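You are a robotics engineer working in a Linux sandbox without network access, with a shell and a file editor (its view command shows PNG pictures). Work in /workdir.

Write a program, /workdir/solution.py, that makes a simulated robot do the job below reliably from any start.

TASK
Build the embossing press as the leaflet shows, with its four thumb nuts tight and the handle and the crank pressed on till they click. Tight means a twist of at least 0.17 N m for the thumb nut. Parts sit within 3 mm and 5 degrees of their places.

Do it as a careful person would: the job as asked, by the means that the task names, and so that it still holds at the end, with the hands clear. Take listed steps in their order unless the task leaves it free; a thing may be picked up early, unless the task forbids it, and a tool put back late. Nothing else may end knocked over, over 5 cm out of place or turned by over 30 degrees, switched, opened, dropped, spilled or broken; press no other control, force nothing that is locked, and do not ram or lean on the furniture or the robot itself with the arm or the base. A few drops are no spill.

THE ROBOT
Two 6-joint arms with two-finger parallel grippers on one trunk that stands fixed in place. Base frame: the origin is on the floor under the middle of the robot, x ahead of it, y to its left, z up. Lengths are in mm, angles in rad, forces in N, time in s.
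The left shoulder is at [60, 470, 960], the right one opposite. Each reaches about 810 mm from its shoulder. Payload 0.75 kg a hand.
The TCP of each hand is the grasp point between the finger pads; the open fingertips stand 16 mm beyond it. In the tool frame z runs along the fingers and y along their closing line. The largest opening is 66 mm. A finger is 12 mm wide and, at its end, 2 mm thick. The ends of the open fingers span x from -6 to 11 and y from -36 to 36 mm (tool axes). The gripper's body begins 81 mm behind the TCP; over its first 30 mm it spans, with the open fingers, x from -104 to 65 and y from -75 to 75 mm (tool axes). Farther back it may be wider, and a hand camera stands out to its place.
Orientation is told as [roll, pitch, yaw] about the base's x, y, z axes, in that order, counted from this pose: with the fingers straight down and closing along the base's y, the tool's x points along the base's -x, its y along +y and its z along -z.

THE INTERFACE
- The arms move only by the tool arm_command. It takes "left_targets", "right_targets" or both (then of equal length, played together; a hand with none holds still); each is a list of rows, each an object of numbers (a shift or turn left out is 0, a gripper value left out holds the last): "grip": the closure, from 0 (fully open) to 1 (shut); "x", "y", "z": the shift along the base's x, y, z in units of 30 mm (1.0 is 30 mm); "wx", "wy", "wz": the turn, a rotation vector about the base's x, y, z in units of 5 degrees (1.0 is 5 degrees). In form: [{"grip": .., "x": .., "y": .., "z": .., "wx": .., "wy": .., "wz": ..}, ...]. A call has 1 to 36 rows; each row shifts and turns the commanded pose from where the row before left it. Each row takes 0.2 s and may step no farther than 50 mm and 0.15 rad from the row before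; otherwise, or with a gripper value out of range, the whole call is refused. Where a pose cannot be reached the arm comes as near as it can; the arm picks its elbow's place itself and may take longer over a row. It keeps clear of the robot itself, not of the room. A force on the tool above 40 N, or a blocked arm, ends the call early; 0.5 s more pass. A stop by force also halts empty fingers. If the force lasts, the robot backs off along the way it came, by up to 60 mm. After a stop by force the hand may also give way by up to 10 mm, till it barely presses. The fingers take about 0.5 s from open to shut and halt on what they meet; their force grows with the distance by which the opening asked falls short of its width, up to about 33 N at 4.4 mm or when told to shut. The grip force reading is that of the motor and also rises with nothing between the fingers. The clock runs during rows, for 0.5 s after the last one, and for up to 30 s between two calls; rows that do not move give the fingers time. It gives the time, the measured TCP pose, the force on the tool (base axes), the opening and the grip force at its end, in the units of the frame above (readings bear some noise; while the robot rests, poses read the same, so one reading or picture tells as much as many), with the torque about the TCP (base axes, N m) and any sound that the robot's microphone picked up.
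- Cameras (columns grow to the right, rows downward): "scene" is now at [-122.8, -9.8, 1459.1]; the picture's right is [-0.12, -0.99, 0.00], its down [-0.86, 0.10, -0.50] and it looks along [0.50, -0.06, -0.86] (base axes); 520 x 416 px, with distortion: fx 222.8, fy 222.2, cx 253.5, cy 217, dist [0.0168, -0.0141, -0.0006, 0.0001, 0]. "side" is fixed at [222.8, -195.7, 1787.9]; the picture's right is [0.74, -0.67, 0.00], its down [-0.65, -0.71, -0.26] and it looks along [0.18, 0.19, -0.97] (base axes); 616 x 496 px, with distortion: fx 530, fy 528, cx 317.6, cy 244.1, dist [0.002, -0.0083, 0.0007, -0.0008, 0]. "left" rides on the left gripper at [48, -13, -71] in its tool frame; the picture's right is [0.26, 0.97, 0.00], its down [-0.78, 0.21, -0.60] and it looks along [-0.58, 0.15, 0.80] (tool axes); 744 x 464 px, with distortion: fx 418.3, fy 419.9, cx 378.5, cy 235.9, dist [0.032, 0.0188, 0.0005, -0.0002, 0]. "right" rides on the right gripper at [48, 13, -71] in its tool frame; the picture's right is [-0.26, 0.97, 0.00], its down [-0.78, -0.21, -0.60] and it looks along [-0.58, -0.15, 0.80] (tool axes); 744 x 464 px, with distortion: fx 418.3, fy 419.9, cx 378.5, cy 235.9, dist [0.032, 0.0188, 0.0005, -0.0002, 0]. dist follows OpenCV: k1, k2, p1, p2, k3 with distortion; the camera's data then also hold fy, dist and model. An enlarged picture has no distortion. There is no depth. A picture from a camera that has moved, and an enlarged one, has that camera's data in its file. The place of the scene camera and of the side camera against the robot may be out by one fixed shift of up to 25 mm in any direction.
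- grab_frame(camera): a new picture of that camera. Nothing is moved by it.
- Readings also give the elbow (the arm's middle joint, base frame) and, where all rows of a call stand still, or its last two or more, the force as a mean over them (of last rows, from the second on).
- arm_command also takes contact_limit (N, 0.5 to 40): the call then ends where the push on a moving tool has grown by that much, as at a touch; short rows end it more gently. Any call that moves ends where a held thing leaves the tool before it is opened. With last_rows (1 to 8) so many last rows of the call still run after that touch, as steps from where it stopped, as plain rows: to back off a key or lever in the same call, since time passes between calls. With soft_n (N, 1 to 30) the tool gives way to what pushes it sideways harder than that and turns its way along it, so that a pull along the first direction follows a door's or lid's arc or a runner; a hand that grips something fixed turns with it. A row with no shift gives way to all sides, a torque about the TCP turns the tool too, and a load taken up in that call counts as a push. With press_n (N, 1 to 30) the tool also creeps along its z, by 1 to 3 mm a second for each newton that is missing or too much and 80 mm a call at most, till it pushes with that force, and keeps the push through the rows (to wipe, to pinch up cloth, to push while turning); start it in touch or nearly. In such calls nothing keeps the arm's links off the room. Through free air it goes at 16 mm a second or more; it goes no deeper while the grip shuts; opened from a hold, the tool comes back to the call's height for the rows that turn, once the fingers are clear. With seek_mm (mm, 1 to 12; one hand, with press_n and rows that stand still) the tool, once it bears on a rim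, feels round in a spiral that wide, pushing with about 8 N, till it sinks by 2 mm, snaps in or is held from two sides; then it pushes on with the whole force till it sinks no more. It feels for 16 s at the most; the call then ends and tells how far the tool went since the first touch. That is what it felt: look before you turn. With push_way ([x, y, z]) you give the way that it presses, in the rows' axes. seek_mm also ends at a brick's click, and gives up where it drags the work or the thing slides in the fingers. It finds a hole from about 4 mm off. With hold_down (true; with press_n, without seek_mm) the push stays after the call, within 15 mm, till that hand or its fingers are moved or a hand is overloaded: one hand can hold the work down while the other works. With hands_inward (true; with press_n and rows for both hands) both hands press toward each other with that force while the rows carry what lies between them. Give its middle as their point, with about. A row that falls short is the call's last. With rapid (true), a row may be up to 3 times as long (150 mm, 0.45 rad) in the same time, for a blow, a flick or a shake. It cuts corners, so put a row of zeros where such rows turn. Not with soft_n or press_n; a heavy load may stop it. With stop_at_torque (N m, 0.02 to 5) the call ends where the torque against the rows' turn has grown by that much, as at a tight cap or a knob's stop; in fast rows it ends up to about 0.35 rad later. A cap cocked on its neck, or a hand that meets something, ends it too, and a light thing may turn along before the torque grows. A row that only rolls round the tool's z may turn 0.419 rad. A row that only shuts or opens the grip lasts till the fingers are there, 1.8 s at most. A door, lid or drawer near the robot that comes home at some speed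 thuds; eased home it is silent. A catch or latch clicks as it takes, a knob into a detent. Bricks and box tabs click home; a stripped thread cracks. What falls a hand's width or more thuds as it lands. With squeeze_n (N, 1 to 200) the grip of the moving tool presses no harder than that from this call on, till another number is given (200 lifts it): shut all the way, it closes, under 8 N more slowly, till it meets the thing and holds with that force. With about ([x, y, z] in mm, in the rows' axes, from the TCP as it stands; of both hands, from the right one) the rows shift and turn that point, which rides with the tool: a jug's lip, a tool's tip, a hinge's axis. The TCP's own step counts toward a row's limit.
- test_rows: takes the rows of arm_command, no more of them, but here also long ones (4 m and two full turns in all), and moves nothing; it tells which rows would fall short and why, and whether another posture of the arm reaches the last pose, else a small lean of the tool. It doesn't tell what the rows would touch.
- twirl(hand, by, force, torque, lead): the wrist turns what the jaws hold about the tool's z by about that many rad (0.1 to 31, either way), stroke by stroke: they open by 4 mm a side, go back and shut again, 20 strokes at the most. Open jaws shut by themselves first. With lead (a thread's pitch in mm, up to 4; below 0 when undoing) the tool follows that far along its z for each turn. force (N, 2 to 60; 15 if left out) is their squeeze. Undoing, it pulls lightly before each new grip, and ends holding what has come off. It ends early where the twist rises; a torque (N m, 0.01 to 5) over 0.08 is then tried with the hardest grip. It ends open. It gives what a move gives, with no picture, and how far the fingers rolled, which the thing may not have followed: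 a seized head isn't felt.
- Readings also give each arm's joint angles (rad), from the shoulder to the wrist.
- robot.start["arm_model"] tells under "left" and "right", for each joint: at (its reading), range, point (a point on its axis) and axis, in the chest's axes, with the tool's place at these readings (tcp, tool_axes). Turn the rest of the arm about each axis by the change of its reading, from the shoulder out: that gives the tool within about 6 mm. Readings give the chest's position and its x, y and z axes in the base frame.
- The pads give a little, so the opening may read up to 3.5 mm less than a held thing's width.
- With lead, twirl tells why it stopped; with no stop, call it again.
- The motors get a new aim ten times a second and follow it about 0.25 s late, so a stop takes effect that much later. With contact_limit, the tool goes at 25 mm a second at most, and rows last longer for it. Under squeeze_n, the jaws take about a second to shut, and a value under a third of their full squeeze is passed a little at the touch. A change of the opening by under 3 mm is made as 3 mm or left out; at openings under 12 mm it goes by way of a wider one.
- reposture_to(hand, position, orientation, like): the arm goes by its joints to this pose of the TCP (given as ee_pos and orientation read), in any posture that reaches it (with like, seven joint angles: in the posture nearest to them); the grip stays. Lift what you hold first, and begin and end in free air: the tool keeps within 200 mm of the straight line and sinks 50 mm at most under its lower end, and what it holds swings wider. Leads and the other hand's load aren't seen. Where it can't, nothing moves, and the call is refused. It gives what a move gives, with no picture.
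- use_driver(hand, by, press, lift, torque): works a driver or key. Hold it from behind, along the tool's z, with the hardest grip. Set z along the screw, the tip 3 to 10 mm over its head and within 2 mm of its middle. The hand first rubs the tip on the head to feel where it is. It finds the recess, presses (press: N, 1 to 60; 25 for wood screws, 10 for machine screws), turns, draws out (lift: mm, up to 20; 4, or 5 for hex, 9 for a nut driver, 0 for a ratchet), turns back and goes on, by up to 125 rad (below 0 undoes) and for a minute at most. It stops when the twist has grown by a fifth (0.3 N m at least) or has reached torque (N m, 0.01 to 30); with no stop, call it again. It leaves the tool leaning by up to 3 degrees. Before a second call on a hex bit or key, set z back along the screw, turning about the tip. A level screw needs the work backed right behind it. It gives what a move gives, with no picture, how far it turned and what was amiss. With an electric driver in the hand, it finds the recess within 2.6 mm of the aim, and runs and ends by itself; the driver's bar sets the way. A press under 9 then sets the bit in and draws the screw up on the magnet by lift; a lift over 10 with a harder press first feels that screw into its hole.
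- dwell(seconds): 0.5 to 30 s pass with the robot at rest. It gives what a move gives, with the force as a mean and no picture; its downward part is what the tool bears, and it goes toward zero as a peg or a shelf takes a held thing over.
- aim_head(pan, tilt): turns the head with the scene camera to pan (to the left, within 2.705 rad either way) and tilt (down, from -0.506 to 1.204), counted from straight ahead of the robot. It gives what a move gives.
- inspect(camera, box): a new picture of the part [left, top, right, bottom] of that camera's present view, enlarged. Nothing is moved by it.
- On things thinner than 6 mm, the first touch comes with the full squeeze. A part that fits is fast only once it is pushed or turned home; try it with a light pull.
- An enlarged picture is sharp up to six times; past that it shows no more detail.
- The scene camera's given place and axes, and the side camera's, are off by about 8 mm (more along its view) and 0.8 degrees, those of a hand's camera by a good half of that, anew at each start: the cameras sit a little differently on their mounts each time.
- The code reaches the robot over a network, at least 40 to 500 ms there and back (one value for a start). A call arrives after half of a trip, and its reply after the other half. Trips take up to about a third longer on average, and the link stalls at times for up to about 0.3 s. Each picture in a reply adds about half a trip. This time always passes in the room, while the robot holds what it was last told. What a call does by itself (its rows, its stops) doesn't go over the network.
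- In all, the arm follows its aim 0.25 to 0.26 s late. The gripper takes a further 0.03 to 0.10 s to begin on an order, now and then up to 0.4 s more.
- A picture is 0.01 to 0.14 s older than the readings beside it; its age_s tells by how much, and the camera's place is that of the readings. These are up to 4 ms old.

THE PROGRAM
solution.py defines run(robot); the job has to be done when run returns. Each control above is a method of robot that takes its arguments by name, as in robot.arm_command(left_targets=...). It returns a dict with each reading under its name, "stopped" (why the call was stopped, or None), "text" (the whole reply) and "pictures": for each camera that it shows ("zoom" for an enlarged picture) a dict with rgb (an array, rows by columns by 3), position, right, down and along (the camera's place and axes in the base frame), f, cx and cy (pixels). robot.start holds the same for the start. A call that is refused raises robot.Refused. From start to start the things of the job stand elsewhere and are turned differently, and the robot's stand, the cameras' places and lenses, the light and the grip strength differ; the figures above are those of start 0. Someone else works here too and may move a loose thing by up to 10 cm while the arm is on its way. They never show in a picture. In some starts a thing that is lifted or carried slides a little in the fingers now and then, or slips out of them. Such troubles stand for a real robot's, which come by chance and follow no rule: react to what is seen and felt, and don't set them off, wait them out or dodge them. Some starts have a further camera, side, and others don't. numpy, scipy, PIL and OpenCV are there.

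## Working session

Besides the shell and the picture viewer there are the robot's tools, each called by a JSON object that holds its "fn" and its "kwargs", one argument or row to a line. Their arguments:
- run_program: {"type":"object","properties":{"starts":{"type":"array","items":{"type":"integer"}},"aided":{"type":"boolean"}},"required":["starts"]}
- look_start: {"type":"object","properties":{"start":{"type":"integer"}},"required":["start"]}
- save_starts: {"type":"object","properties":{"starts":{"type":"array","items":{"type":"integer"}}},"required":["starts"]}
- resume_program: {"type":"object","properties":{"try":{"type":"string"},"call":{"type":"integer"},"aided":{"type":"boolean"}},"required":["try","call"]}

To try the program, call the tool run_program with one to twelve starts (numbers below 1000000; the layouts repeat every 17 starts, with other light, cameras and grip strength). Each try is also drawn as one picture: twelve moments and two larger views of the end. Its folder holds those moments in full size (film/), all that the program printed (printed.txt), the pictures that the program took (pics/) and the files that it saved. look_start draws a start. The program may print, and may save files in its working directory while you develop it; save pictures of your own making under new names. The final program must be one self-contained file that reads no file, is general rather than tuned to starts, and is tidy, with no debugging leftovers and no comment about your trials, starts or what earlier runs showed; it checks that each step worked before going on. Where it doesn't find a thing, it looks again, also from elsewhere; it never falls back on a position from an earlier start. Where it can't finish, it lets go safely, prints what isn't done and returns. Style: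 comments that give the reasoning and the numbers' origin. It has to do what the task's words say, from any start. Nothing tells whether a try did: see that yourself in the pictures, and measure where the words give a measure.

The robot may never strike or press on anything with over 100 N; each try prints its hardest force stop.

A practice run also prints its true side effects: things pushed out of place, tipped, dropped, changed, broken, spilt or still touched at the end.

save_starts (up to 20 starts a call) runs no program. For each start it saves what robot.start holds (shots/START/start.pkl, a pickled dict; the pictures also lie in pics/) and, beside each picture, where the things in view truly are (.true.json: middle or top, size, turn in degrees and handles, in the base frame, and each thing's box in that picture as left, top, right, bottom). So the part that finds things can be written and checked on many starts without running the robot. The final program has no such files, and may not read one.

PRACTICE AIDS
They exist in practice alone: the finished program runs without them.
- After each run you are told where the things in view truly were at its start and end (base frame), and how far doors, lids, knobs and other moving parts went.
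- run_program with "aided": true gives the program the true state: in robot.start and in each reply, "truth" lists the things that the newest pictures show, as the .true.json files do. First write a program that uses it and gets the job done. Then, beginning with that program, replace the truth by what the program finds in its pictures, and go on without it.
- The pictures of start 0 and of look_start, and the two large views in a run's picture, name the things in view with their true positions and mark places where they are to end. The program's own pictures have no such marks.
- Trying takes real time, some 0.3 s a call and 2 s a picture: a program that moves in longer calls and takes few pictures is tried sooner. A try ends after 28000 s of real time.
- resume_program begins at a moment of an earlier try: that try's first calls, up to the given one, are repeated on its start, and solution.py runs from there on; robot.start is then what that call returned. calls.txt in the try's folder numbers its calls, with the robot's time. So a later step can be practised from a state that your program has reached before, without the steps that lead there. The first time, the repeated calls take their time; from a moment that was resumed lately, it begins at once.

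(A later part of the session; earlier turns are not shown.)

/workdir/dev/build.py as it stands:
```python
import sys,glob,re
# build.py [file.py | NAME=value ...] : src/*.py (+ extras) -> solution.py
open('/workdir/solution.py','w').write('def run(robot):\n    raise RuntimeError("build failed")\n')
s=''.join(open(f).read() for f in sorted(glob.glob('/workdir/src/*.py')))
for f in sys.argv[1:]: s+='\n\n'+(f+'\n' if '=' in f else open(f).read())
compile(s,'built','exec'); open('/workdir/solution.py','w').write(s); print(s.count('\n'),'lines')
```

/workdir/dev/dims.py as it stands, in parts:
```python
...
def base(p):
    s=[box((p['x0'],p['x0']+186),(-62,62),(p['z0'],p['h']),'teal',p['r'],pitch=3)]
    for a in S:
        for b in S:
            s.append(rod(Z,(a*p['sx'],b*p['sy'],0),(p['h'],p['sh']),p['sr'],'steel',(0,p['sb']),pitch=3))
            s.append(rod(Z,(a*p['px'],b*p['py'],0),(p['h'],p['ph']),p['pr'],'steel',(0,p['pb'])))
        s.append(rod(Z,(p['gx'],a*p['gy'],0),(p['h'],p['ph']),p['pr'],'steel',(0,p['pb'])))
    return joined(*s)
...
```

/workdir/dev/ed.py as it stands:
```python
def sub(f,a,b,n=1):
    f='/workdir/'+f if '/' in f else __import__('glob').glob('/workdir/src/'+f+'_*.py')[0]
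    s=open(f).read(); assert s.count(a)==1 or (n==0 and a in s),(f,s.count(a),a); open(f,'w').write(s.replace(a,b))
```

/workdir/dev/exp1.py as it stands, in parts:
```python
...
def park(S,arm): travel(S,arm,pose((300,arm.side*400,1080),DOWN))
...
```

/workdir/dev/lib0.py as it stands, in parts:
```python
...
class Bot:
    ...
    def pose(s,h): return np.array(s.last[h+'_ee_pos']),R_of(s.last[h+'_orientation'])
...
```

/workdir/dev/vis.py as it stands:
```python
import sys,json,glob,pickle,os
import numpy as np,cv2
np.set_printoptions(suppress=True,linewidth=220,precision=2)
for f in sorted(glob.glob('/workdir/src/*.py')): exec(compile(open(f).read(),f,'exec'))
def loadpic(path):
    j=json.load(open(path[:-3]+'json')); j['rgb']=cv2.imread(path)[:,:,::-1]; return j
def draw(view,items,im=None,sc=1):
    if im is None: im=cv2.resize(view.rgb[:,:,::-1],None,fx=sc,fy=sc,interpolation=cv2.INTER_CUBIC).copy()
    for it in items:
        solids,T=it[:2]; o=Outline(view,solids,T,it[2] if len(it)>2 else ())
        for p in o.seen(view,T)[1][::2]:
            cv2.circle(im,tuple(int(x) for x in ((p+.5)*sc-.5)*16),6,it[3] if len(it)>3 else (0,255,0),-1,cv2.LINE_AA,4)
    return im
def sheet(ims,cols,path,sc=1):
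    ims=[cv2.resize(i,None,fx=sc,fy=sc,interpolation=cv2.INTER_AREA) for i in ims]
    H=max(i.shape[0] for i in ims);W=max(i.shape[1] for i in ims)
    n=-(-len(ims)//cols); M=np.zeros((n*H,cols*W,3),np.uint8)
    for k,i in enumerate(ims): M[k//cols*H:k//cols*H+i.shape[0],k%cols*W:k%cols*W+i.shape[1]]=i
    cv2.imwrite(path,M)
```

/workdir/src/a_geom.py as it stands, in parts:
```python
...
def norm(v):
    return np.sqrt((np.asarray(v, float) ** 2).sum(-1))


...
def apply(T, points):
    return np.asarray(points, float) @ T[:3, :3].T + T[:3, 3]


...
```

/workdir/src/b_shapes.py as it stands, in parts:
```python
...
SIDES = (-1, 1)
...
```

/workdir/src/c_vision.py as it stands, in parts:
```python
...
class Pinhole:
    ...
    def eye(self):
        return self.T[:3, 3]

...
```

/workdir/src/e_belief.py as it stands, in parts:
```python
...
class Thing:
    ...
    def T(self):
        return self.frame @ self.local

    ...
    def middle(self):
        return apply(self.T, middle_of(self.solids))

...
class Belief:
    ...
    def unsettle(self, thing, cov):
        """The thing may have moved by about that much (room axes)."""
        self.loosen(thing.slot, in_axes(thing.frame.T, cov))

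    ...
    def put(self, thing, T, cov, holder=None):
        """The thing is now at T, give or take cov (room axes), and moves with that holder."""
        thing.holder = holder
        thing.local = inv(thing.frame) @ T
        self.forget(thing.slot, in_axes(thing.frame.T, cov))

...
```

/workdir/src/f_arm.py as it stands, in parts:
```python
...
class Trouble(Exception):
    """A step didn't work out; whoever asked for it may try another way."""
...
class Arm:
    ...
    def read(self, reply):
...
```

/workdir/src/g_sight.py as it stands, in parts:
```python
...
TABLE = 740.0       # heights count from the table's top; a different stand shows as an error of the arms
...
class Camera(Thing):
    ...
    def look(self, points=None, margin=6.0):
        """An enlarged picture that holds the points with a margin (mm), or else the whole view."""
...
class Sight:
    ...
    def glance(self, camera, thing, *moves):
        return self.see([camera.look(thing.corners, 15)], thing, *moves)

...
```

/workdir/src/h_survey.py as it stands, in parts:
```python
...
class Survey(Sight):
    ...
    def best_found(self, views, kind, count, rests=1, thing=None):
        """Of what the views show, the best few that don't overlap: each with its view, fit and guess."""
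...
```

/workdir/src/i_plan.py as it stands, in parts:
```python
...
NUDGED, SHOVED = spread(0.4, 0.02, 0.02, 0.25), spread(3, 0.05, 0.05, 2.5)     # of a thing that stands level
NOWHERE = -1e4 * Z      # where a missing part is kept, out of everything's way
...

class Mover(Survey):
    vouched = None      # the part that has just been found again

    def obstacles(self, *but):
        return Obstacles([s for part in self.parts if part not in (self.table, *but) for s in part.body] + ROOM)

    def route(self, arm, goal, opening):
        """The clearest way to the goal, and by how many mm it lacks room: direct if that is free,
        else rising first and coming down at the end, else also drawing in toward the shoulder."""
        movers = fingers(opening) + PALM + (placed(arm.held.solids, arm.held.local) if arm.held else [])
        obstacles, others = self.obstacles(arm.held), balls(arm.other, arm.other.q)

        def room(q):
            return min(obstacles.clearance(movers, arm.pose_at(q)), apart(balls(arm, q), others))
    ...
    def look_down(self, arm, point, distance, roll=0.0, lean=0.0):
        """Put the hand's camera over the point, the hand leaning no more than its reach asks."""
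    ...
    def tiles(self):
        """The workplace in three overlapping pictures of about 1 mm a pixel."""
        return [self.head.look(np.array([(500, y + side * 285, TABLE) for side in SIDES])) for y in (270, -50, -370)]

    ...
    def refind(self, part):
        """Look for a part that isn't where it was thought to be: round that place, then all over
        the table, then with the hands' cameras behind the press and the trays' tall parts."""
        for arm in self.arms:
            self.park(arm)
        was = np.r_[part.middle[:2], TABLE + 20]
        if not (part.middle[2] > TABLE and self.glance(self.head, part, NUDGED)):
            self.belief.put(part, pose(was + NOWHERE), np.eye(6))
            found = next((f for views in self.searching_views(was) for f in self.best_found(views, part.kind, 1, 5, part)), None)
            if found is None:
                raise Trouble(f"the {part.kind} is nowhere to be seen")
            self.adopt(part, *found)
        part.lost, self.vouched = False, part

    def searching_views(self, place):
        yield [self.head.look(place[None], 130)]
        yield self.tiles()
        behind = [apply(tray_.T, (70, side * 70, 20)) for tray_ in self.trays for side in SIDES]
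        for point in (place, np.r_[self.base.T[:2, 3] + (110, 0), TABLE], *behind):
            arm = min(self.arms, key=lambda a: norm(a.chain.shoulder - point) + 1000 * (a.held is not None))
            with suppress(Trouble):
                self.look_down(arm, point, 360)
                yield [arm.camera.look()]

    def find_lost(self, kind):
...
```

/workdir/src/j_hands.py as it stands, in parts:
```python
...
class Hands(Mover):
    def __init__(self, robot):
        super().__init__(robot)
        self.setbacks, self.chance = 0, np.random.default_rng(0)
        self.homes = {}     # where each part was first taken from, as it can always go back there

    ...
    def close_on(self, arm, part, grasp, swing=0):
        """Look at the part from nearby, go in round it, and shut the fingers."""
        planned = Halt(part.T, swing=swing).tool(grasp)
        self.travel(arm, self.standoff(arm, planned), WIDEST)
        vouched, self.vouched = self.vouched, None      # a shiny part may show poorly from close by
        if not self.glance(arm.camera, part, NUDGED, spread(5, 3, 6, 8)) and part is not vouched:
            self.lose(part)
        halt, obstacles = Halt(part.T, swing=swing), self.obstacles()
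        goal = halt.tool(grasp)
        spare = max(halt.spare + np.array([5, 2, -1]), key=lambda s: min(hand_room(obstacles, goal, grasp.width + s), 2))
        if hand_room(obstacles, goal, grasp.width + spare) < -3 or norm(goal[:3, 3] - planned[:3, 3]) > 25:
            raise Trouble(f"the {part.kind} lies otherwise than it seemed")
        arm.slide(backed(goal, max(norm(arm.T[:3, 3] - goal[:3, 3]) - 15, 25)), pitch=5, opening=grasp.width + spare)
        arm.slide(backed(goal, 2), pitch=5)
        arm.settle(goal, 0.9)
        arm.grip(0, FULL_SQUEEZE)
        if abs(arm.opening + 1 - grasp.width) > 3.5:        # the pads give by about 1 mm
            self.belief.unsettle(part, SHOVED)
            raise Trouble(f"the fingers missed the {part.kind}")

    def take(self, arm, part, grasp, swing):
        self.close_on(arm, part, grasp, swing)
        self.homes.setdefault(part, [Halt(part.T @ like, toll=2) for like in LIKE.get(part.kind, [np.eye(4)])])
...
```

```bash
cd /workdir; sed -n 1,45p src/e_belief.py; cat > /tmp/e1.py <<'EOF'
exec(open('/workdir/dev/ed.py').read())
sub('i','''        if not (part.middle[2] > TABLE and self.glance(self.head, part, NUDGED)):
            self.belief.put(part, pose(was + NOWHERE), np.eye(6))
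            found = next((f for views in self.searching_views(was) for f in self.best_found(views, part.kind, 1, 5, part)), None)
''','''        if part.misses > 1 or not (part.middle[2] > TABLE and self.glance(self.head, part, NUDGED)):
            self.belief.put(part, pose(was + NOWHERE), np.eye(6))
            found = next((f for views in self.searching_views(was, part.misses)
                          for f in self.best_found(views, part.kind, 1, 5, part)), None)
''')
sub('i','''    def searching_views(self, place):
        yield [self.head.look(place[None], 130)]
        yield self.tiles()
        behind = [apply(tray_.T, (70, side * 70, 20)) for tray_ in self.trays for side in SIDES]
        for point in (place, np.r_[self.base.T[:2, 3] + (110, 0), TABLE], *behind):
            arm = min(self.arms, key=lambda a: norm(a.chain.shoulder - point) + 1000 * (a.held is not None))
            with suppress(Trouble):
                self.look_down(arm, point, 360)
                yield [arm.camera.look()]
''','''    def searching_views(self, place, misses):
        def from_above(point):
            arm = min(self.arms, key=lambda a: norm(a.chain.shoulder - point) + 1000 * (a.held is not None))
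            with suppress(Trouble):
                self.look_down(arm, point, 360, self.chance.uniform(-1, 1), self.chance.uniform(0, 0.5))
                yield [arm.camera.look()]

        if misses > 1:      # what the head's camera shows has misled already
            yield from from_above(place)
        for arm in self.arms:
            self.park(arm)
        yield [self.head.look(place[None], 130)]
        yield self.tiles()
        behind = [apply(tray_.T, (70, side * 70, 20)) for tray_ in self.trays for side in SIDES]
        for point in (place, np.r_[self.base.T[:2, 3] + (110, 0), TABLE], *behind):
            yield from from_above(point)
''')
sub('i','''class Mover(Survey):
    vouched = None      # the part that has just been found again
''','''class Mover(Survey):
    def __init__(self, robot):
        super().__init__(robot)
        self.vouched = None     # the part that has just been found again
        self.chance = np.random.default_rng(0)
''')
sub('j','''        self.setbacks, self.chance = 0, np.random.default_rng(0)
''','''        self.setbacks = 0
''')
sub('j','''        vouched, self.vouched = self.vouched, None      # a shiny part may show poorly from close by
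''','''        vouched, self.vouched = self.vouched, None      # a shiny part may show poorly from close by
        part.misses += part is not self.base
''')
sub('j','''            self.belief.unsettle(part, SHOVED)
            raise Trouble(f"the fingers missed the {part.kind}")
''','''            self.belief.unsettle(part, SHOVED)
            part.lost = part.misses > 1
            raise Trouble(f"the fingers missed the {part.kind}")
        part.misses = 0
''')
EOF
python /tmp/e1.py
```

```text
# ----------------------------------------------------------------------------------------------
# What is known about where things are: one Kalman filter over the arms' errors, the cameras'
# mounts and the parts' poses. So every look at a part also calibrates the arm that looks.
# ----------------------------------------------------------------------------------------------

def lever(offset):
    """Turns a step about one point into the same motion about the point that far from it."""
    A = np.eye(6)
    A[:3, 3:] = -skew(offset)
    return A


class Thing:
    """A part or a camera. Its pose is kept in the axes of its holder: an arm, a part, or the room."""

    def __init__(self, kind, local, holder=None):
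        self.kind, self.local, self.holder = kind, local, holder
        self.solids = SHAPES.get(kind, [])
        self.slot, self.lost = None, False

    @property
    def frame(self):
        return np.eye(4) if self.holder is None else self.holder.T

    @property
    def T(self):
        return self.frame @ self.local

    @property
    def body(self):
        return placed(self.solids, self.T)

    @property
    def corners(self):
        return apply(self.T, corners_of(self.solids))

    @property
    def middle(self):
        return apply(self.T, middle_of(self.solids))

    def motion(self, point):
        return lever(point - self.T[:3, 3]) @ np.kron(np.eye(2), self.frame[:3, :3])
```

```bash
cd /workdir; cat > /tmp/e1.py <<'EOF'
exec(open('/workdir/dev/ed.py').read())
sub('e','''        self.slot, self.lost = None, False
''','''        self.slot, self.lost = None, False
        self.misses = 0     # how often in a row a hand has come for it in vain
''')
EOF
python /tmp/e1.py; OMP_NUM_THREADS=1 ONLY=block,nut python dev/mock.py 3 | cut -c1-400; python dev/build.py dev/hooks.py MAXSET=5; python -m pyflakes solution.py 2>/dev/null | head; cp -r src src_047
```

```text
## 3 16s cpu 918s sim blo:L8>[490. 150.] AT [385. -20.] -126 blo:L15>15 blo:L15>15 blo:L0>0 blo:L15>15 nut:L7>8 turn:L8/158 nut:L7>8 turn:R1/330 nut:L0>0 turn:L1/338 nut:L15>15 turn:R1/330 press:L0 press:R56 REPOSTURE press:R0 REPOSTURE
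2709 lines
```

{"fn": "run_program", "kwargs": {
  "starts": [34,36,47,45,38,48,24,25,26,27,29,35]
}}

```text
start 34: the program ran to its end; ended at 496 s after 262 calls; force stops 0; side effects: press frame0 is still touched; picture: runs/047_start34/film.png
truly, at the start (base frame, mm): press base middle [516.0, -57.0, 795.0], turned -13.0 degrees; side frame middle [603.0, 342.0, 782.0], turned -90.0 degrees; side frame middle [603.0, 284.0, 782.0], turned -90.0 degrees; bronze bearing block middle [533.0, 343.0, 760.0], turned -126.0 degrees; bronze bearing block middle [517.0, 281.0, 760.0], turned -90.0 degrees; bronze bearing block middle [517.0, 219.0, 760.0], turned -90.0 degrees; bronze bearing block middle [432.0, 60.0, 754.0], turned 80.0 degrees; pressure pad middle [451.0, 343.0, 751.0], turned -90.0 degrees; pressure pad middle [451.0, 281.0, 751.0], turned -90.0 degrees; plain steel roller middle [626.0, -335.0, 762.0], turned 0.0 degrees; ribbed brass roller middle [570.0, -326.0, 762.0], turned 0.0 degrees; feed plate middle [397.0, -268.0, 766.0], turned -90.0 degrees; feed plate middle [343.0, -406.0, 764.0], turned -4.0 degrees; gear guard middle [603.0, 220.0, 784.0], turned -90.0 degrees; top bridge middle [491.0, -330.0, 759.0], turned -90.0 degrees; thumb nut middle [389.0, 343.0, 753.0], turned -90.0 degrees
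truly, at the end (base frame, mm): press base middle [411.0, -11.0, 795.0], turned -120.0 degrees; side frame middle [439.0, 39.0, 879.0], turned -120.0 degrees; side frame middle [605.0, 288.0, 782.0], turned -92.0 degrees; bronze bearing block middle [536.0, 349.0, 760.0], turned -127.0 degrees; bronze bearing block middle [519.0, 287.0, 760.0], turned -91.0 degrees; bronze bearing block middle [517.0, 225.0, 760.0], turned -91.0 degrees; bronze bearing block middle [363.0, 418.0, 754.0], turned -1.0 degrees; pressure pad middle [454.0, 351.0, 751.0], turned -91.0 degrees; pressure pad middle [453.0, 289.0, 751.0], turned -91.0 degrees; plain steel roller middle [626.0, -335.0, 762.0], turned 0.0 degrees; ribbed brass roller middle [570.0, -326.0, 762.0], turned 0.0 degrees; feed plate middle [397.0, -268.0, 766.0], turned -90.0 degrees; feed plate middle [343.0, -406.0, 764.0], turned -4.0 degrees; gear guard middle [603.0, 224.0, 784.0], turned -91.0 degrees; top bridge middle [491.0, -330.0, 759.0], turned -90.0 degrees; thumb nut middle [392.0, 352.0, 753.0], turned -91.0 degrees
CRASH

start 36: the program ran to its end; ended at 220 s after 116 calls; force stops 0; side effects: press frame0 is still touched; picture: runs/047_start36/film.png
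truly, at the start (base frame, mm): press base middle [444.0, -70.0, 795.0], turned -177.0 degrees; side frame middle [553.0, 292.0, 782.0], turned -90.0 degrees; side frame middle [553.0, 234.0, 782.0], turned -90.0 degrees; bronze bearing block middle [467.0, 293.0, 760.0], turned -90.0 degrees; bronze bearing block middle [467.0, 231.0, 760.0], turned -90.0 degrees; bronze bearing block middle [450.0, 170.0, 760.0], turned -168.0 degrees; bronze bearing block middle [467.0, 107.0, 760.0], turned -90.0 degrees; pressure pad middle [401.0, 293.0, 751.0], turned -90.0 degrees; pressure pad middle [385.0, 204.0, 751.0], turned 163.0 degrees; plain steel roller middle [580.0, -401.0, 762.0], turned -1.0 degrees; ribbed brass roller middle [524.0, -391.0, 762.0], turned -1.0 degrees; feed plate middle [315.0, -305.0, 764.0], turned -132.0 degrees; feed plate middle [314.0, -454.0, 764.0], turned 33.0 degrees; gear guard middle [553.0, 170.0, 784.0], turned -90.0 degrees; top bridge middle [444.0, -394.0, 759.0], turned -91.0 degrees; thumb nut middle [339.0, 293.0, 753.0], turned -90.0 degrees
truly, at the end (base frame, mm): press base middle [359.0, -52.0, 795.0], turned -127.0 degrees; side frame middle [393.0, -6.0, 861.0], turned -127.0 degrees; side frame middle [553.0, 234.0, 782.0], turned -90.0 degrees; bronze bearing block middle [467.0, 293.0, 760.0], turned -90.0 degrees; bronze bearing block middle [467.0, 231.0, 760.0], turned -90.0 degrees; bronze bearing block middle [450.0, 170.0, 760.0], turned -168.0 degrees; bronze bearing block middle [467.0, 107.0, 760.0], turned -90.0 degrees; pressure pad middle [401.0, 293.0, 751.0], turned -90.0 degrees; pressure pad middle [385.0, 204.0, 751.0], turned 163.0 degrees; plain steel roller middle [580.0, -401.0,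 762.0], turned -1.0 degrees; ribbed brass roller middle [524.0, -391.0, 762.0], turned -1.0 degrees; feed plate middle [315.0, -305.0, 764.0], turned -132.0 degrees; feed plate middle [314.0, -454.0, 764.0], turned 33.0 degrees; gear guard middle [553.0, 170.0, 784.0], turned -90.0 degrees; top bridge middle [444.0, -394.0, 759.0], turned -91.0 degrees; thumb nut middle [339.0, 293.0, 753.0], turned -90.0 degrees
CRASH

start 47: the program ran to its end; ended at 155 s after 85 calls; force stops 0; side effects: press frame1 is still touched; picture: runs/047_start47/film.png
truly, at the start (base frame, mm): press base middle [391.0, -59.0, 795.0], turned -106.0 degrees; side frame middle [553.0, 292.0, 782.0], turned -90.0 degrees; side frame middle [553.0, 234.0, 782.0], turned -90.0 degrees; bronze bearing block middle [467.0, 293.0, 760.0], turned -90.0 degrees; bronze bearing block middle [465.0, 217.0, 760.0], turned -178.0 degrees; bronze bearing block middle [467.0, 169.0, 760.0], turned -90.0 degrees; bronze bearing block middle [467.0, 107.0, 760.0], turned -90.0 degrees; pressure pad middle [336.0, 268.0, 751.0], turned -126.0 degrees; pressure pad middle [391.0, 250.0, 751.0], turned 33.0 degrees; plain steel roller middle [575.0, -393.0, 762.0], turned -3.0 degrees; ribbed brass roller middle [520.0, -381.0, 762.0], turned -3.0 degrees; feed plate middle [300.0, -310.0, 764.0], turned -65.0 degrees; feed plate middle [336.0, -454.0, 766.0], turned 72.0 degrees; gear guard middle [553.0, 169.0, 784.0], turned -90.0 degrees; top bridge middle [441.0, -380.0, 759.0], turned -93.0 degrees; thumb nut middle [330.0, 211.0, 753.0], turned 148.0 degrees
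truly, at the end (base frame, mm): press base middle [365.0, -52.0, 795.0], turned -123.0 degrees; side frame middle [553.0, 292.0, 782.0], turned -90.0 degrees; side frame middle [396.0, -4.0, 862.0], turned -123.0 degrees; bronze bearing block middle [467.0, 293.0, 760.0], turned -90.0 degrees; bronze bearing block middle [465.0, 217.0, 760.0], turned -178.0 degrees; bronze bearing block middle [467.0, 169.0, 760.0], turned -90.0 degrees; bronze bearing block middle [467.0, 107.0, 760.0], turned -90.0 degrees; pressure pad middle [336.0, 268.0, 751.0], turned -126.0 degrees; pressure pad middle [391.0, 250.0, 751.0], turned 33.0 degrees; plain steel roller middle [575.0, -393.0, 762.0], turned -3.0 degrees; ribbed brass roller middle [520.0, -381.0, 762.0], turned -3.0 degrees; feed plate middle [300.0, -310.0, 764.0], turned -65.0 degrees; feed plate middle [336.0, -454.0, 766.0], turned 72.0 degrees; gear guard middle [553.0, 170.0, 784.0], turned -90.0 degrees; top bridge middle [441.0, -380.0, 759.0], turned -93.0 degrees; thumb nut middle [330.0, 211.0, 753.0], turned 148.0 degrees
CRASH

start 45: the program ran to its end; ended at 895 s after 574 calls; force stops 0; side effects: press pad0 is still touched; picture: runs/047_start45/film.png
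truly, at the start (base frame, mm): press base middle [502.0, -17.0, 795.0], turned 122.0 degrees; side frame middle [653.0, 342.0, 782.0], turned -90.0 degrees; side frame middle [653.0, 284.0, 782.0], turned -90.0 degrees; bronze bearing block middle [567.0, 343.0, 760.0], turned -90.0 degrees; bronze bearing block middle [543.0, 283.0, 760.0], turned 2.0 degrees; bronze bearing block middle [567.0, 219.0, 760.0], turned -90.0 degrees; bronze bearing block middle [578.0, 166.0, 760.0], turned -57.0 degrees; pressure pad middle [501.0, 343.0, 751.0], turned -90.0 degrees; pressure pad middle [501.0, 281.0, 751.0], turned -90.0 degrees; plain steel roller middle [676.0, -335.0, 762.0], turned 0.0 degrees; ribbed brass roller middle [620.0, -326.0, 762.0], turned 0.0 degrees; feed plate middle [406.0, -273.0, 764.0], turned 28.0 degrees; feed plate middle [440.0, -475.0, 760.0], turned -4.0 degrees; gear guard middle [653.0, 220.0, 784.0], turned -90.0 degrees; top bridge middle [541.0, -330.0, 759.0], turned -90.0 degrees; thumb nut middle [439.0, 343.0, 753.0], turned -90.0 degrees
truly, at the end (base frame, mm): press base middle [454.0, 2.0, 795.0], turned -127.0 degrees; side frame middle [488.0, 49.0, 792.0], turned -127.0 degrees; side frame middle [409.0, -59.0, 792.0], turned -127.0 degrees; bronze bearing block middle [489.0, 49.0, 804.0], turned -127.0 degrees; bronze bearing block middle [489.0, 49.0, 776.0], turned 54.0 degrees; bronze bearing block middle [409.0, -59.0, 776.0], turned -127.0 degrees; bronze bearing block middle [409.0, -59.0, 804.0], turned -127.0 degrees; pressure pad middle [488.0, 49.0, 828.0], turned -127.0 degrees; pressure pad middle [501.0, 282.0, 751.0], turned -90.0 degrees; plain steel roller middle [446.0, -10.0, 784.0], turned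 -36.0 degrees; ribbed brass roller middle [452.0, 0.0, 812.0], turned -37.0 degrees; feed plate middle [405.0, -272.0, 764.0], turned 30.0 degrees; feed plate middle [440.0, -475.0, 760.0], turned -4.0 degrees; gear guard middle [653.0, 220.0, 784.0], turned -90.0 degrees; top bridge middle [533.0, -330.0, 759.0], turned -90.0 degrees; thumb nut middle [439.0, 344.0, 753.0], turned -90.0 degrees
CRASH

start 38: the program ran to its end; ended at 408 s after 197 calls; force stops 0; side effects: press frame0 is still touched; picture: runs/047_start38/film.png
truly, at the start (base frame, mm): press base middle [475.0, -64.0, 795.0], turned -89.0 degrees; side frame middle [553.0, 292.0, 782.0], turned -90.0 degrees; side frame middle [553.0, 234.0, 782.0], turned -90.0 degrees; bronze bearing block middle [467.0, 293.0, 760.0], turned -90.0 degrees; bronze bearing block middle [449.0, 221.0, 760.0], turned -162.0 degrees; bronze bearing block middle [467.0, 169.0, 760.0], turned -90.0 degrees; bronze bearing block middle [372.0, 22.0, 754.0], turned 32.0 degrees; pressure pad middle [413.0, 291.0, 751.0], turned -36.0 degrees; pressure pad middle [391.0, 203.0, 751.0], turned -87.0 degrees; plain steel roller middle [576.0, -385.0, 762.0], turned 0.0 degrees; ribbed brass roller middle [520.0, -376.0, 762.0], turned 0.0 degrees; feed plate middle [302.0, -327.0, 764.0], turned -61.0 degrees; feed plate middle [328.0, -466.0, 766.0], turned -66.0 degrees; gear guard middle [553.0, 170.0, 784.0], turned -90.0 degrees; top bridge middle [441.0, -380.0, 759.0], turned -90.0 degrees; thumb nut middle [351.0, 294.0, 753.0], turned 28.0 degrees
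truly, at the end (base frame, mm): press base middle [368.0, -57.0, 795.0], turned -122.0 degrees; side frame middle [399.0, -10.0, 864.0], turned 58.0 degrees; side frame middle [552.0, 234.0, 782.0], turned -90.0 degrees; bronze bearing block middle [466.0, 293.0, 760.0], turned -90.0 degrees; bronze bearing block middle [448.0, 221.0, 760.0], turned -162.0 degrees; bronze bearing block middle [466.0, 169.0, 760.0], turned -90.0 degrees; bronze bearing block middle [312.0, 368.0, 754.0], turned 0.0 degrees; pressure pad middle [412.0, 291.0, 751.0], turned -36.0 degrees; pressure pad middle [390.0, 203.0, 751.0], turned -87.0 degrees; plain steel roller middle [576.0, -385.0, 762.0], turned 0.0 degrees; ribbed brass roller middle [520.0, -376.0, 762.0], turned 0.0 degrees; feed plate middle [302.0, -327.0, 764.0], turned -61.0 degrees; feed plate middle [328.0, -466.0, 766.0], turned -66.0 degrees; gear guard middle [552.0, 170.0, 784.0], turned -90.0 degrees; top bridge middle [441.0, -380.0, 759.0], turned -90.0 degrees; thumb nut middle [350.0, 294.0, 753.0], turned 28.0 degrees
CRASH

start 48: the program ran to its end; ended at 547 s after 338 calls; force stops 0; side effects: press bearing2 is still touched; press roller0 is still touched; picture: runs/047_start48/film.png
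truly, at the start (base frame, mm): press base middle [475.0, -28.0, 795.0], turned -89.0 degrees; side frame middle [553.0, 342.0, 782.0], turned -90.0 degrees; side frame middle [553.0, 284.0, 782.0], turned -90.0 degrees; bronze bearing block middle [471.0, 313.0, 760.0], turned 58.0 degrees; bronze bearing block middle [414.0, 239.0, 760.0], turned -89.0 degrees; bronze bearing block middle [467.0, 219.0, 760.0], turned -90.0 degrees; bronze bearing block middle [375.0, 28.0, 754.0], turned -142.0 degrees; pressure pad middle [401.0, 343.0, 751.0], turned -90.0 degrees; pressure pad middle [401.0, 281.0, 751.0], turned -90.0 degrees; plain steel roller middle [564.0, -333.0, 762.0], turned 1.0 degrees; ribbed brass roller middle [508.0, -324.0, 762.0], turned 1.0 degrees; feed plate middle [331.0, -247.0, 766.0], turned -118.0 degrees; feed plate middle [330.0, -455.0, 764.0], turned 119.0 degrees; gear guard middle [553.0, 220.0, 784.0], turned -90.0 degrees; top bridge middle [429.0, -329.0, 759.0], turned -89.0 degrees; thumb nut middle [339.0, 343.0, 753.0], turned -90.0 degrees
truly, at the end (base frame, mm): press base middle [380.0, -17.0, 795.0], turned -123.0 degrees; side frame middle [340.0, -81.0, 792.0], turned -123.0 degrees; side frame middle [411.0, 32.0, 792.0], turned 57.0 degrees; bronze bearing block middle [411.0, 31.0, 776.0], turned -122.0 degrees; bronze bearing block middle [340.0, -82.0, 776.0], turned -122.0 degrees; bronze bearing block middle [412.0, 32.0, 809.0], turned 57.0 degrees; bronze bearing block middle [475.0, 144.0, 760.0], turned -100.0 degrees; pressure pad middle [401.0, 343.0, 751.0], turned -90.0 degrees; pressure pad middle [401.0, 281.0, 751.0], turned -90.0 degrees; plain steel roller middle [374.0, -29.0, 784.0],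 turned -32.0 degrees; ribbed brass roller middle [507.0, -324.0, 762.0], turned 1.0 degrees; feed plate middle [330.0, -247.0, 766.0], turned -118.0 degrees; feed plate middle [330.0, -455.0, 764.0], turned 120.0 degrees; gear guard middle [553.0, 220.0, 784.0], turned -90.0 degrees; top bridge middle [428.0, -329.0, 759.0], turned -89.0 degrees; thumb nut middle [339.0, 343.0, 753.0], turned -90.0 degrees
CRASH

start 24: the program ran to its end; ended at 460 s after 274 calls; force stops 0; side effects: press frame1 is still touched; picture: runs/047_start24/film.png
truly, at the start (base frame, mm): press base middle [458.0, -17.0, 795.0], turned 39.0 degrees; side frame middle [607.0, 334.0, 782.0], turned -90.0 degrees; side frame middle [607.0, 276.0, 782.0], turned -90.0 degrees; bronze bearing block middle [521.0, 335.0, 760.0], turned -90.0 degrees; bronze bearing block middle [510.0, 261.0, 760.0], turned -135.0 degrees; bronze bearing block middle [521.0, 211.0, 760.0], turned -90.0 degrees; bronze bearing block middle [521.0, 149.0, 760.0], turned -90.0 degrees; pressure pad middle [455.0, 335.0, 751.0], turned -90.0 degrees; pressure pad middle [455.0, 273.0, 751.0], turned -90.0 degrees; plain steel roller middle [630.0, -314.0, 762.0], turned 1.0 degrees; ribbed brass roller middle [574.0, -306.0, 762.0], turned 1.0 degrees; feed plate middle [400.0, -252.0, 766.0], turned -89.0 degrees; feed plate middle [379.0, -391.0, 764.0], turned 159.0 degrees; gear guard middle [607.0, 212.0, 784.0], turned -90.0 degrees; top bridge middle [495.0, -312.0, 759.0], turned -89.0 degrees; thumb nut middle [398.0, 314.0, 753.0], turned 96.0 degrees
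truly, at the end (base frame, mm): press base middle [441.0, -47.0, 795.0], turned -148.0 degrees; side frame middle [608.0, 337.0, 782.0], turned -91.0 degrees; side frame middle [490.0, -17.0, 878.0], turned -149.0 degrees; bronze bearing block middle [522.0, 339.0, 760.0], turned -91.0 degrees; bronze bearing block middle [510.0, 266.0, 760.0], turned -136.0 degrees; bronze bearing block middle [520.0, 215.0, 760.0], turned -91.0 degrees; bronze bearing block middle [519.0, 154.0, 760.0], turned -91.0 degrees; pressure pad middle [456.0, 341.0, 751.0], turned -91.0 degrees; pressure pad middle [455.0, 279.0, 751.0], turned -91.0 degrees; plain steel roller middle [630.0, -314.0, 762.0], turned 1.0 degrees; ribbed brass roller middle [574.0, -306.0, 762.0], turned 1.0 degrees; feed plate middle [400.0, -252.0, 766.0], turned -89.0 degrees; feed plate middle [379.0, -391.0, 764.0], turned 159.0 degrees; gear guard middle [606.0, 215.0, 784.0], turned -91.0 degrees; top bridge middle [495.0, -312.0, 759.0], turned -89.0 degrees; thumb nut middle [399.0, 320.0, 753.0], turned 95.0 degrees
CRASH

start 25: the program ran to its end; ended at 461 s after 291 calls; force stops 0; side effects: press roller0 is still touched; picture: runs/047_start25/film.png
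truly, at the start (base frame, mm): press base middle [480.0, -20.0, 795.0], turned -90.0 degrees; side frame middle [553.0, 342.0, 782.0], turned -90.0 degrees; side frame middle [553.0, 284.0, 782.0], turned -90.0 degrees; bronze bearing block middle [451.0, 353.0, 760.0], turned -33.0 degrees; bronze bearing block middle [457.0, 298.0, 760.0], turned 160.0 degrees; bronze bearing block middle [467.0, 219.0, 760.0], turned -90.0 degrees; bronze bearing block middle [375.0, 19.0, 754.0], turned 99.0 degrees; pressure pad middle [401.0, 343.0, 751.0], turned -90.0 degrees; pressure pad middle [401.0, 281.0, 751.0], turned -90.0 degrees; plain steel roller middle [577.0, -345.0, 762.0], turned -1.0 degrees; ribbed brass roller middle [521.0, -334.0, 762.0], turned -1.0 degrees; feed plate middle [349.0, -273.0, 766.0], turned -91.0 degrees; feed plate middle [282.0, -414.0, 760.0], turned 77.0 degrees; gear guard middle [553.0, 220.0, 784.0], turned -90.0 degrees; top bridge middle [442.0, -337.0, 759.0], turned -91.0 degrees; thumb nut middle [339.0, 343.0, 753.0], turned -90.0 degrees
truly, at the end (base frame, mm): press base middle [373.0, -9.0, 795.0], turned -138.0 degrees; side frame middle [416.0, 31.0, 792.0], turned -138.0 degrees; side frame middle [317.0, -59.0, 792.0], turned -138.0 degrees; bronze bearing block middle [449.0, 353.0, 760.0], turned -33.0 degrees; bronze bearing block middle [317.0, -59.0, 776.0], turned -138.0 degrees; bronze bearing block middle [466.0, 219.0, 760.0], turned -90.0 degrees; bronze bearing block middle [415.0, 31.0, 776.0], turned -138.0 degrees; pressure pad middle [399.0, 343.0, 751.0], turned -90.0 degrees; pressure pad middle [399.0, 281.0, 751.0], turned -90.0 degrees; plain steel roller middle [362.0, -17.0, 784.0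], turned -46.0 degrees; ribbed brass roller middle [519.0, -335.0, 762.0], turned -1.0 degrees; feed plate middle [347.0, -273.0, 766.0], turned -91.0 degrees; feed plate middle [282.0, -414.0, 760.0], turned 77.0 degrees; gear guard middle [552.0, 220.0, 784.0], turned -90.0 degrees; top bridge middle [440.0, -337.0, 759.0], turned -91.0 degrees; thumb nut middle [337.0, 343.0, 753.0], turned -90.0 degrees
CRASH

start 26: the program ran to its end; ended at 458 s after 269 calls; force stops 0; side effects: press bearing0 is still touched; picture: runs/047_start26/film.png
truly, at the start (base frame, mm): press base middle [476.0, -101.0, 795.0], turned -95.0 degrees; side frame middle [553.0, 292.0, 782.0], turned -90.0 degrees; side frame middle [553.0, 234.0, 782.0], turned -90.0 degrees; bronze bearing block middle [455.0, 288.0, 760.0], turned -7.0 degrees; bronze bearing block middle [467.0, 231.0, 760.0], turned -90.0 degrees; bronze bearing block middle [467.0, 169.0, 760.0], turned -90.0 degrees; bronze bearing block middle [415.0, 38.0, 754.0], turned -93.0 degrees; pressure pad middle [401.0, 293.0, 751.0], turned -90.0 degrees; pressure pad middle [401.0, 231.0, 751.0], turned -90.0 degrees; plain steel roller middle [576.0, -385.0, 762.0], turned 0.0 degrees; ribbed brass roller middle [520.0, -376.0, 762.0], turned 0.0 degrees; feed plate middle [317.0, -328.0, 764.0], turned 1.0 degrees; feed plate middle [347.0, -442.0, 766.0], turned -90.0 degrees; gear guard middle [553.0, 170.0, 784.0], turned -90.0 degrees; top bridge middle [441.0, -380.0, 759.0], turned -90.0 degrees; thumb nut middle [339.0, 293.0, 753.0], turned -90.0 degrees
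truly, at the end (base frame, mm): press base middle [360.0, -81.0, 795.0], turned -131.0 degrees; side frame middle [398.0, -38.0, 792.0], turned -131.0 degrees; side frame middle [311.0, -137.0, 792.0], turned -131.0 degrees; bronze bearing block middle [311.0, -137.0, 839.0], turned 49.0 degrees; bronze bearing block middle [467.0, 231.0, 760.0], turned -90.0 degrees; bronze bearing block middle [398.0, -38.0, 776.0], turned -131.0 degrees; bronze bearing block middle [478.0, 94.0, 760.0], turned -100.0 degrees; pressure pad middle [401.0, 293.0, 751.0], turned -90.0 degrees; pressure pad middle [401.0, 231.0, 751.0], turned -90.0 degrees; plain steel roller middle [576.0, -385.0, 762.0], turned 0.0 degrees; ribbed brass roller middle [520.0, -376.0, 762.0], turned 0.0 degrees; feed plate middle [317.0, -328.0, 764.0], turned 1.0 degrees; feed plate middle [347.0, -442.0, 766.0], turned -90.0 degrees; gear guard middle [553.0, 170.0, 784.0], turned -90.0 degrees; top bridge middle [441.0, -380.0, 759.0], turned -90.0 degrees; thumb nut middle [339.0, 293.0, 753.0], turned -90.0 degrees
CRASH

start 27: the program ran to its end; ended at 687 s after 423 calls; force stops 0; side effects: press bearing2 is still touched; picture: runs/047_start27/film.png
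truly, at the start (base frame, mm): press base middle [440.0, -60.0, 795.0], turned 71.0 degrees; side frame middle [553.0, 342.0, 782.0], turned -90.0 degrees; side frame middle [553.0, 284.0, 782.0], turned -90.0 degrees; bronze bearing block middle [467.0, 343.0, 760.0], turned -90.0 degrees; bronze bearing block middle [467.0, 281.0, 760.0], turned -90.0 degrees; bronze bearing block middle [467.0, 219.0, 760.0], turned -90.0 degrees; bronze bearing block middle [467.0, 157.0, 760.0], turned -90.0 degrees; pressure pad middle [401.0, 343.0, 751.0], turned -90.0 degrees; pressure pad middle [401.0, 281.0, 751.0], turned -90.0 degrees; plain steel roller middle [573.0, -329.0, 762.0], turned 4.0 degrees; ribbed brass roller middle [517.0, -323.0, 762.0], turned 4.0 degrees; feed plate middle [307.0, -344.0, 764.0], turned 46.0 degrees; feed plate middle [410.0, -486.0, 764.0], turned -108.0 degrees; gear guard middle [553.0, 220.0, 784.0], turned -90.0 degrees; top bridge middle [438.0, -333.0, 759.0], turned -86.0 degrees; thumb nut middle [333.0, 361.0, 753.0], turned -38.0 degrees
truly, at the end (base frame, mm): press base middle [384.0, -31.0, 795.0], turned -127.0 degrees; side frame middle [339.0, -92.0, 792.0], turned -127.0 degrees; side frame middle [419.0, 15.0, 792.0], turned -127.0 degrees; bronze bearing block middle [419.0, 15.0, 776.0], turned -127.0 degrees; bronze bearing block middle [339.0, -92.0, 776.0], turned -127.0 degrees; bronze bearing block middle [419.0, 15.0, 839.0], turned 53.0 degrees; bronze bearing block middle [467.0, 158.0, 760.0], turned -90.0 degrees; pressure pad middle [401.0, 344.0, 751.0], turned -90.0 degrees; pressure pad middle [401.0, 282.0, 751.0], turned -90.0 degrees; plain steel roller middle [376.0, -43.0, 784.0],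 turned -37.0 degrees; ribbed brass roller middle [520.0, -332.0, 762.0], turned 7.0 degrees; feed plate middle [307.0, -357.0, 764.0], turned 37.0 degrees; feed plate middle [414.0, -493.0, 764.0], turned -116.0 degrees; gear guard middle [553.0, 220.0, 784.0], turned -90.0 degrees; top bridge middle [442.0, -345.0, 759.0], turned -83.0 degrees; thumb nut middle [333.0, 362.0, 753.0], turned -38.0 degrees
CRASH

start 29: the program ran to its end; ended at 282 s after 169 calls; force stops 0; side effects: press frame1 is still touched; picture: runs/047_start29/film.png
truly, at the start (base frame, mm): press base middle [448.0, -46.0, 795.0], turned -87.0 degrees; side frame middle [553.0, 342.0, 782.0], turned -90.0 degrees; side frame middle [553.0, 284.0, 782.0], turned -90.0 degrees; bronze bearing block middle [467.0, 343.0, 760.0], turned -90.0 degrees; bronze bearing block middle [453.0, 285.0, 760.0], turned 117.0 degrees; bronze bearing block middle [467.0, 219.0, 760.0], turned -90.0 degrees; bronze bearing block middle [467.0, 157.0, 760.0], turned -90.0 degrees; pressure pad middle [417.0, 355.0, 751.0], turned -32.0 degrees; pressure pad middle [401.0, 281.0, 751.0], turned -90.0 degrees; plain steel roller middle [572.0, -311.0, 762.0], turned 6.0 degrees; ribbed brass roller middle [515.0, -307.0, 762.0], turned 6.0 degrees; feed plate middle [319.0, -303.0, 764.0], turned -173.0 degrees; feed plate middle [343.0, -439.0, 764.0], turned -54.0 degrees; gear guard middle [553.0, 220.0, 784.0], turned -90.0 degrees; top bridge middle [437.0, -318.0, 759.0], turned -84.0 degrees; thumb nut middle [339.0, 343.0, 753.0], turned -90.0 degrees
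truly, at the end (base frame, mm): press base middle [379.0, -14.0, 795.0], turned -124.0 degrees; side frame middle [411.0, 33.0, 792.0], turned -124.0 degrees; side frame middle [337.0, -75.0, 863.0], turned -124.0 degrees; bronze bearing block middle [466.0, 343.0, 760.0], turned -90.0 degrees; bronze bearing block middle [452.0, 285.0, 760.0], turned 117.0 degrees; bronze bearing block middle [466.0, 219.0, 760.0], turned -90.0 degrees; bronze bearing block middle [466.0, 157.0, 760.0], turned -90.0 degrees; pressure pad middle [416.0, 355.0, 751.0], turned -32.0 degrees; pressure pad middle [400.0, 281.0, 751.0], turned -90.0 degrees; plain steel roller middle [572.0, -311.0, 762.0], turned 6.0 degrees; ribbed brass roller middle [515.0, -307.0, 762.0], turned 6.0 degrees; feed plate middle [319.0, -303.0, 764.0], turned -173.0 degrees; feed plate middle [343.0, -439.0, 764.0], turned -54.0 degrees; gear guard middle [552.0, 220.0, 784.0], turned -90.0 degrees; top bridge middle [437.0, -318.0, 759.0], turned -84.0 degrees; thumb nut middle [338.0, 343.0, 753.0], turned -90.0 degrees
CRASH

start 35: the program ran to its end; ended at 708 s after 497 calls; force stops 0; side effects: press pad0 is still touched; picture: runs/047_start35/film.png
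truly, at the start (base frame, mm): press base middle [580.0, -70.0, 795.0], turned -90.0 degrees; side frame middle [659.0, 300.0, 782.0], turned -90.0 degrees; side frame middle [659.0, 242.0, 782.0], turned -90.0 degrees; bronze bearing block middle [594.0, 293.0, 760.0], turned -177.0 degrees; bronze bearing block middle [573.0, 239.0, 760.0], turned -90.0 degrees; bronze bearing block middle [572.0, 177.0, 760.0], turned -90.0 degrees; bronze bearing block middle [479.0, 35.0, 754.0], turned -134.0 degrees; pressure pad middle [526.0, 293.0, 751.0], turned -158.0 degrees; pressure pad middle [507.0, 240.0, 751.0], turned -90.0 degrees; plain steel roller middle [668.0, -394.0, 762.0], turned -5.0 degrees; ribbed brass roller middle [613.0, -379.0, 762.0], turned -5.0 degrees; feed plate middle [445.0, -307.0, 766.0], turned -95.0 degrees; feed plate middle [435.0, -430.0, 766.0], turned -95.0 degrees; gear guard middle [658.0, 177.0, 784.0], turned -90.0 degrees; top bridge middle [534.0, -377.0, 759.0], turned -95.0 degrees; thumb nut middle [445.0, 302.0, 753.0], turned -90.0 degrees
truly, at the end (base frame, mm): press base middle [480.0, -60.0, 795.0], turned -141.0 degrees; side frame middle [525.0, -24.0, 792.0], turned -141.0 degrees; side frame middle [421.0, -107.0, 792.0], turned -141.0 degrees; bronze bearing block middle [421.0, -108.0, 776.0], turned -141.0 degrees; bronze bearing block middle [421.0, -108.0, 804.0], turned -141.0 degrees; bronze bearing block middle [525.0, -24.0, 804.0], turned -141.0 degrees; bronze bearing block middle [526.0, -24.0, 776.0], turned 39.0 degrees; pressure pad middle [525.0, -24.0, 833.0], turned -141.0 degrees; pressure pad middle [507.0, 244.0, 751.0], turned -90.0 degrees; plain steel roller middle [469.0, -70.0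, 784.0], turned 129.0 degrees; ribbed brass roller middle [477.0, -63.0, 812.0], turned 129.0 degrees; feed plate middle [427.0, -308.0, 766.0], turned -95.0 degrees; feed plate middle [416.0, -432.0, 766.0], turned -95.0 degrees; gear guard middle [658.0, 182.0, 784.0], turned -90.0 degrees; top bridge middle [516.0, -378.0, 759.0], turned -95.0 degrees; thumb nut middle [445.0, 306.0, 753.0], turned -90.0 degrees
CRASH
```

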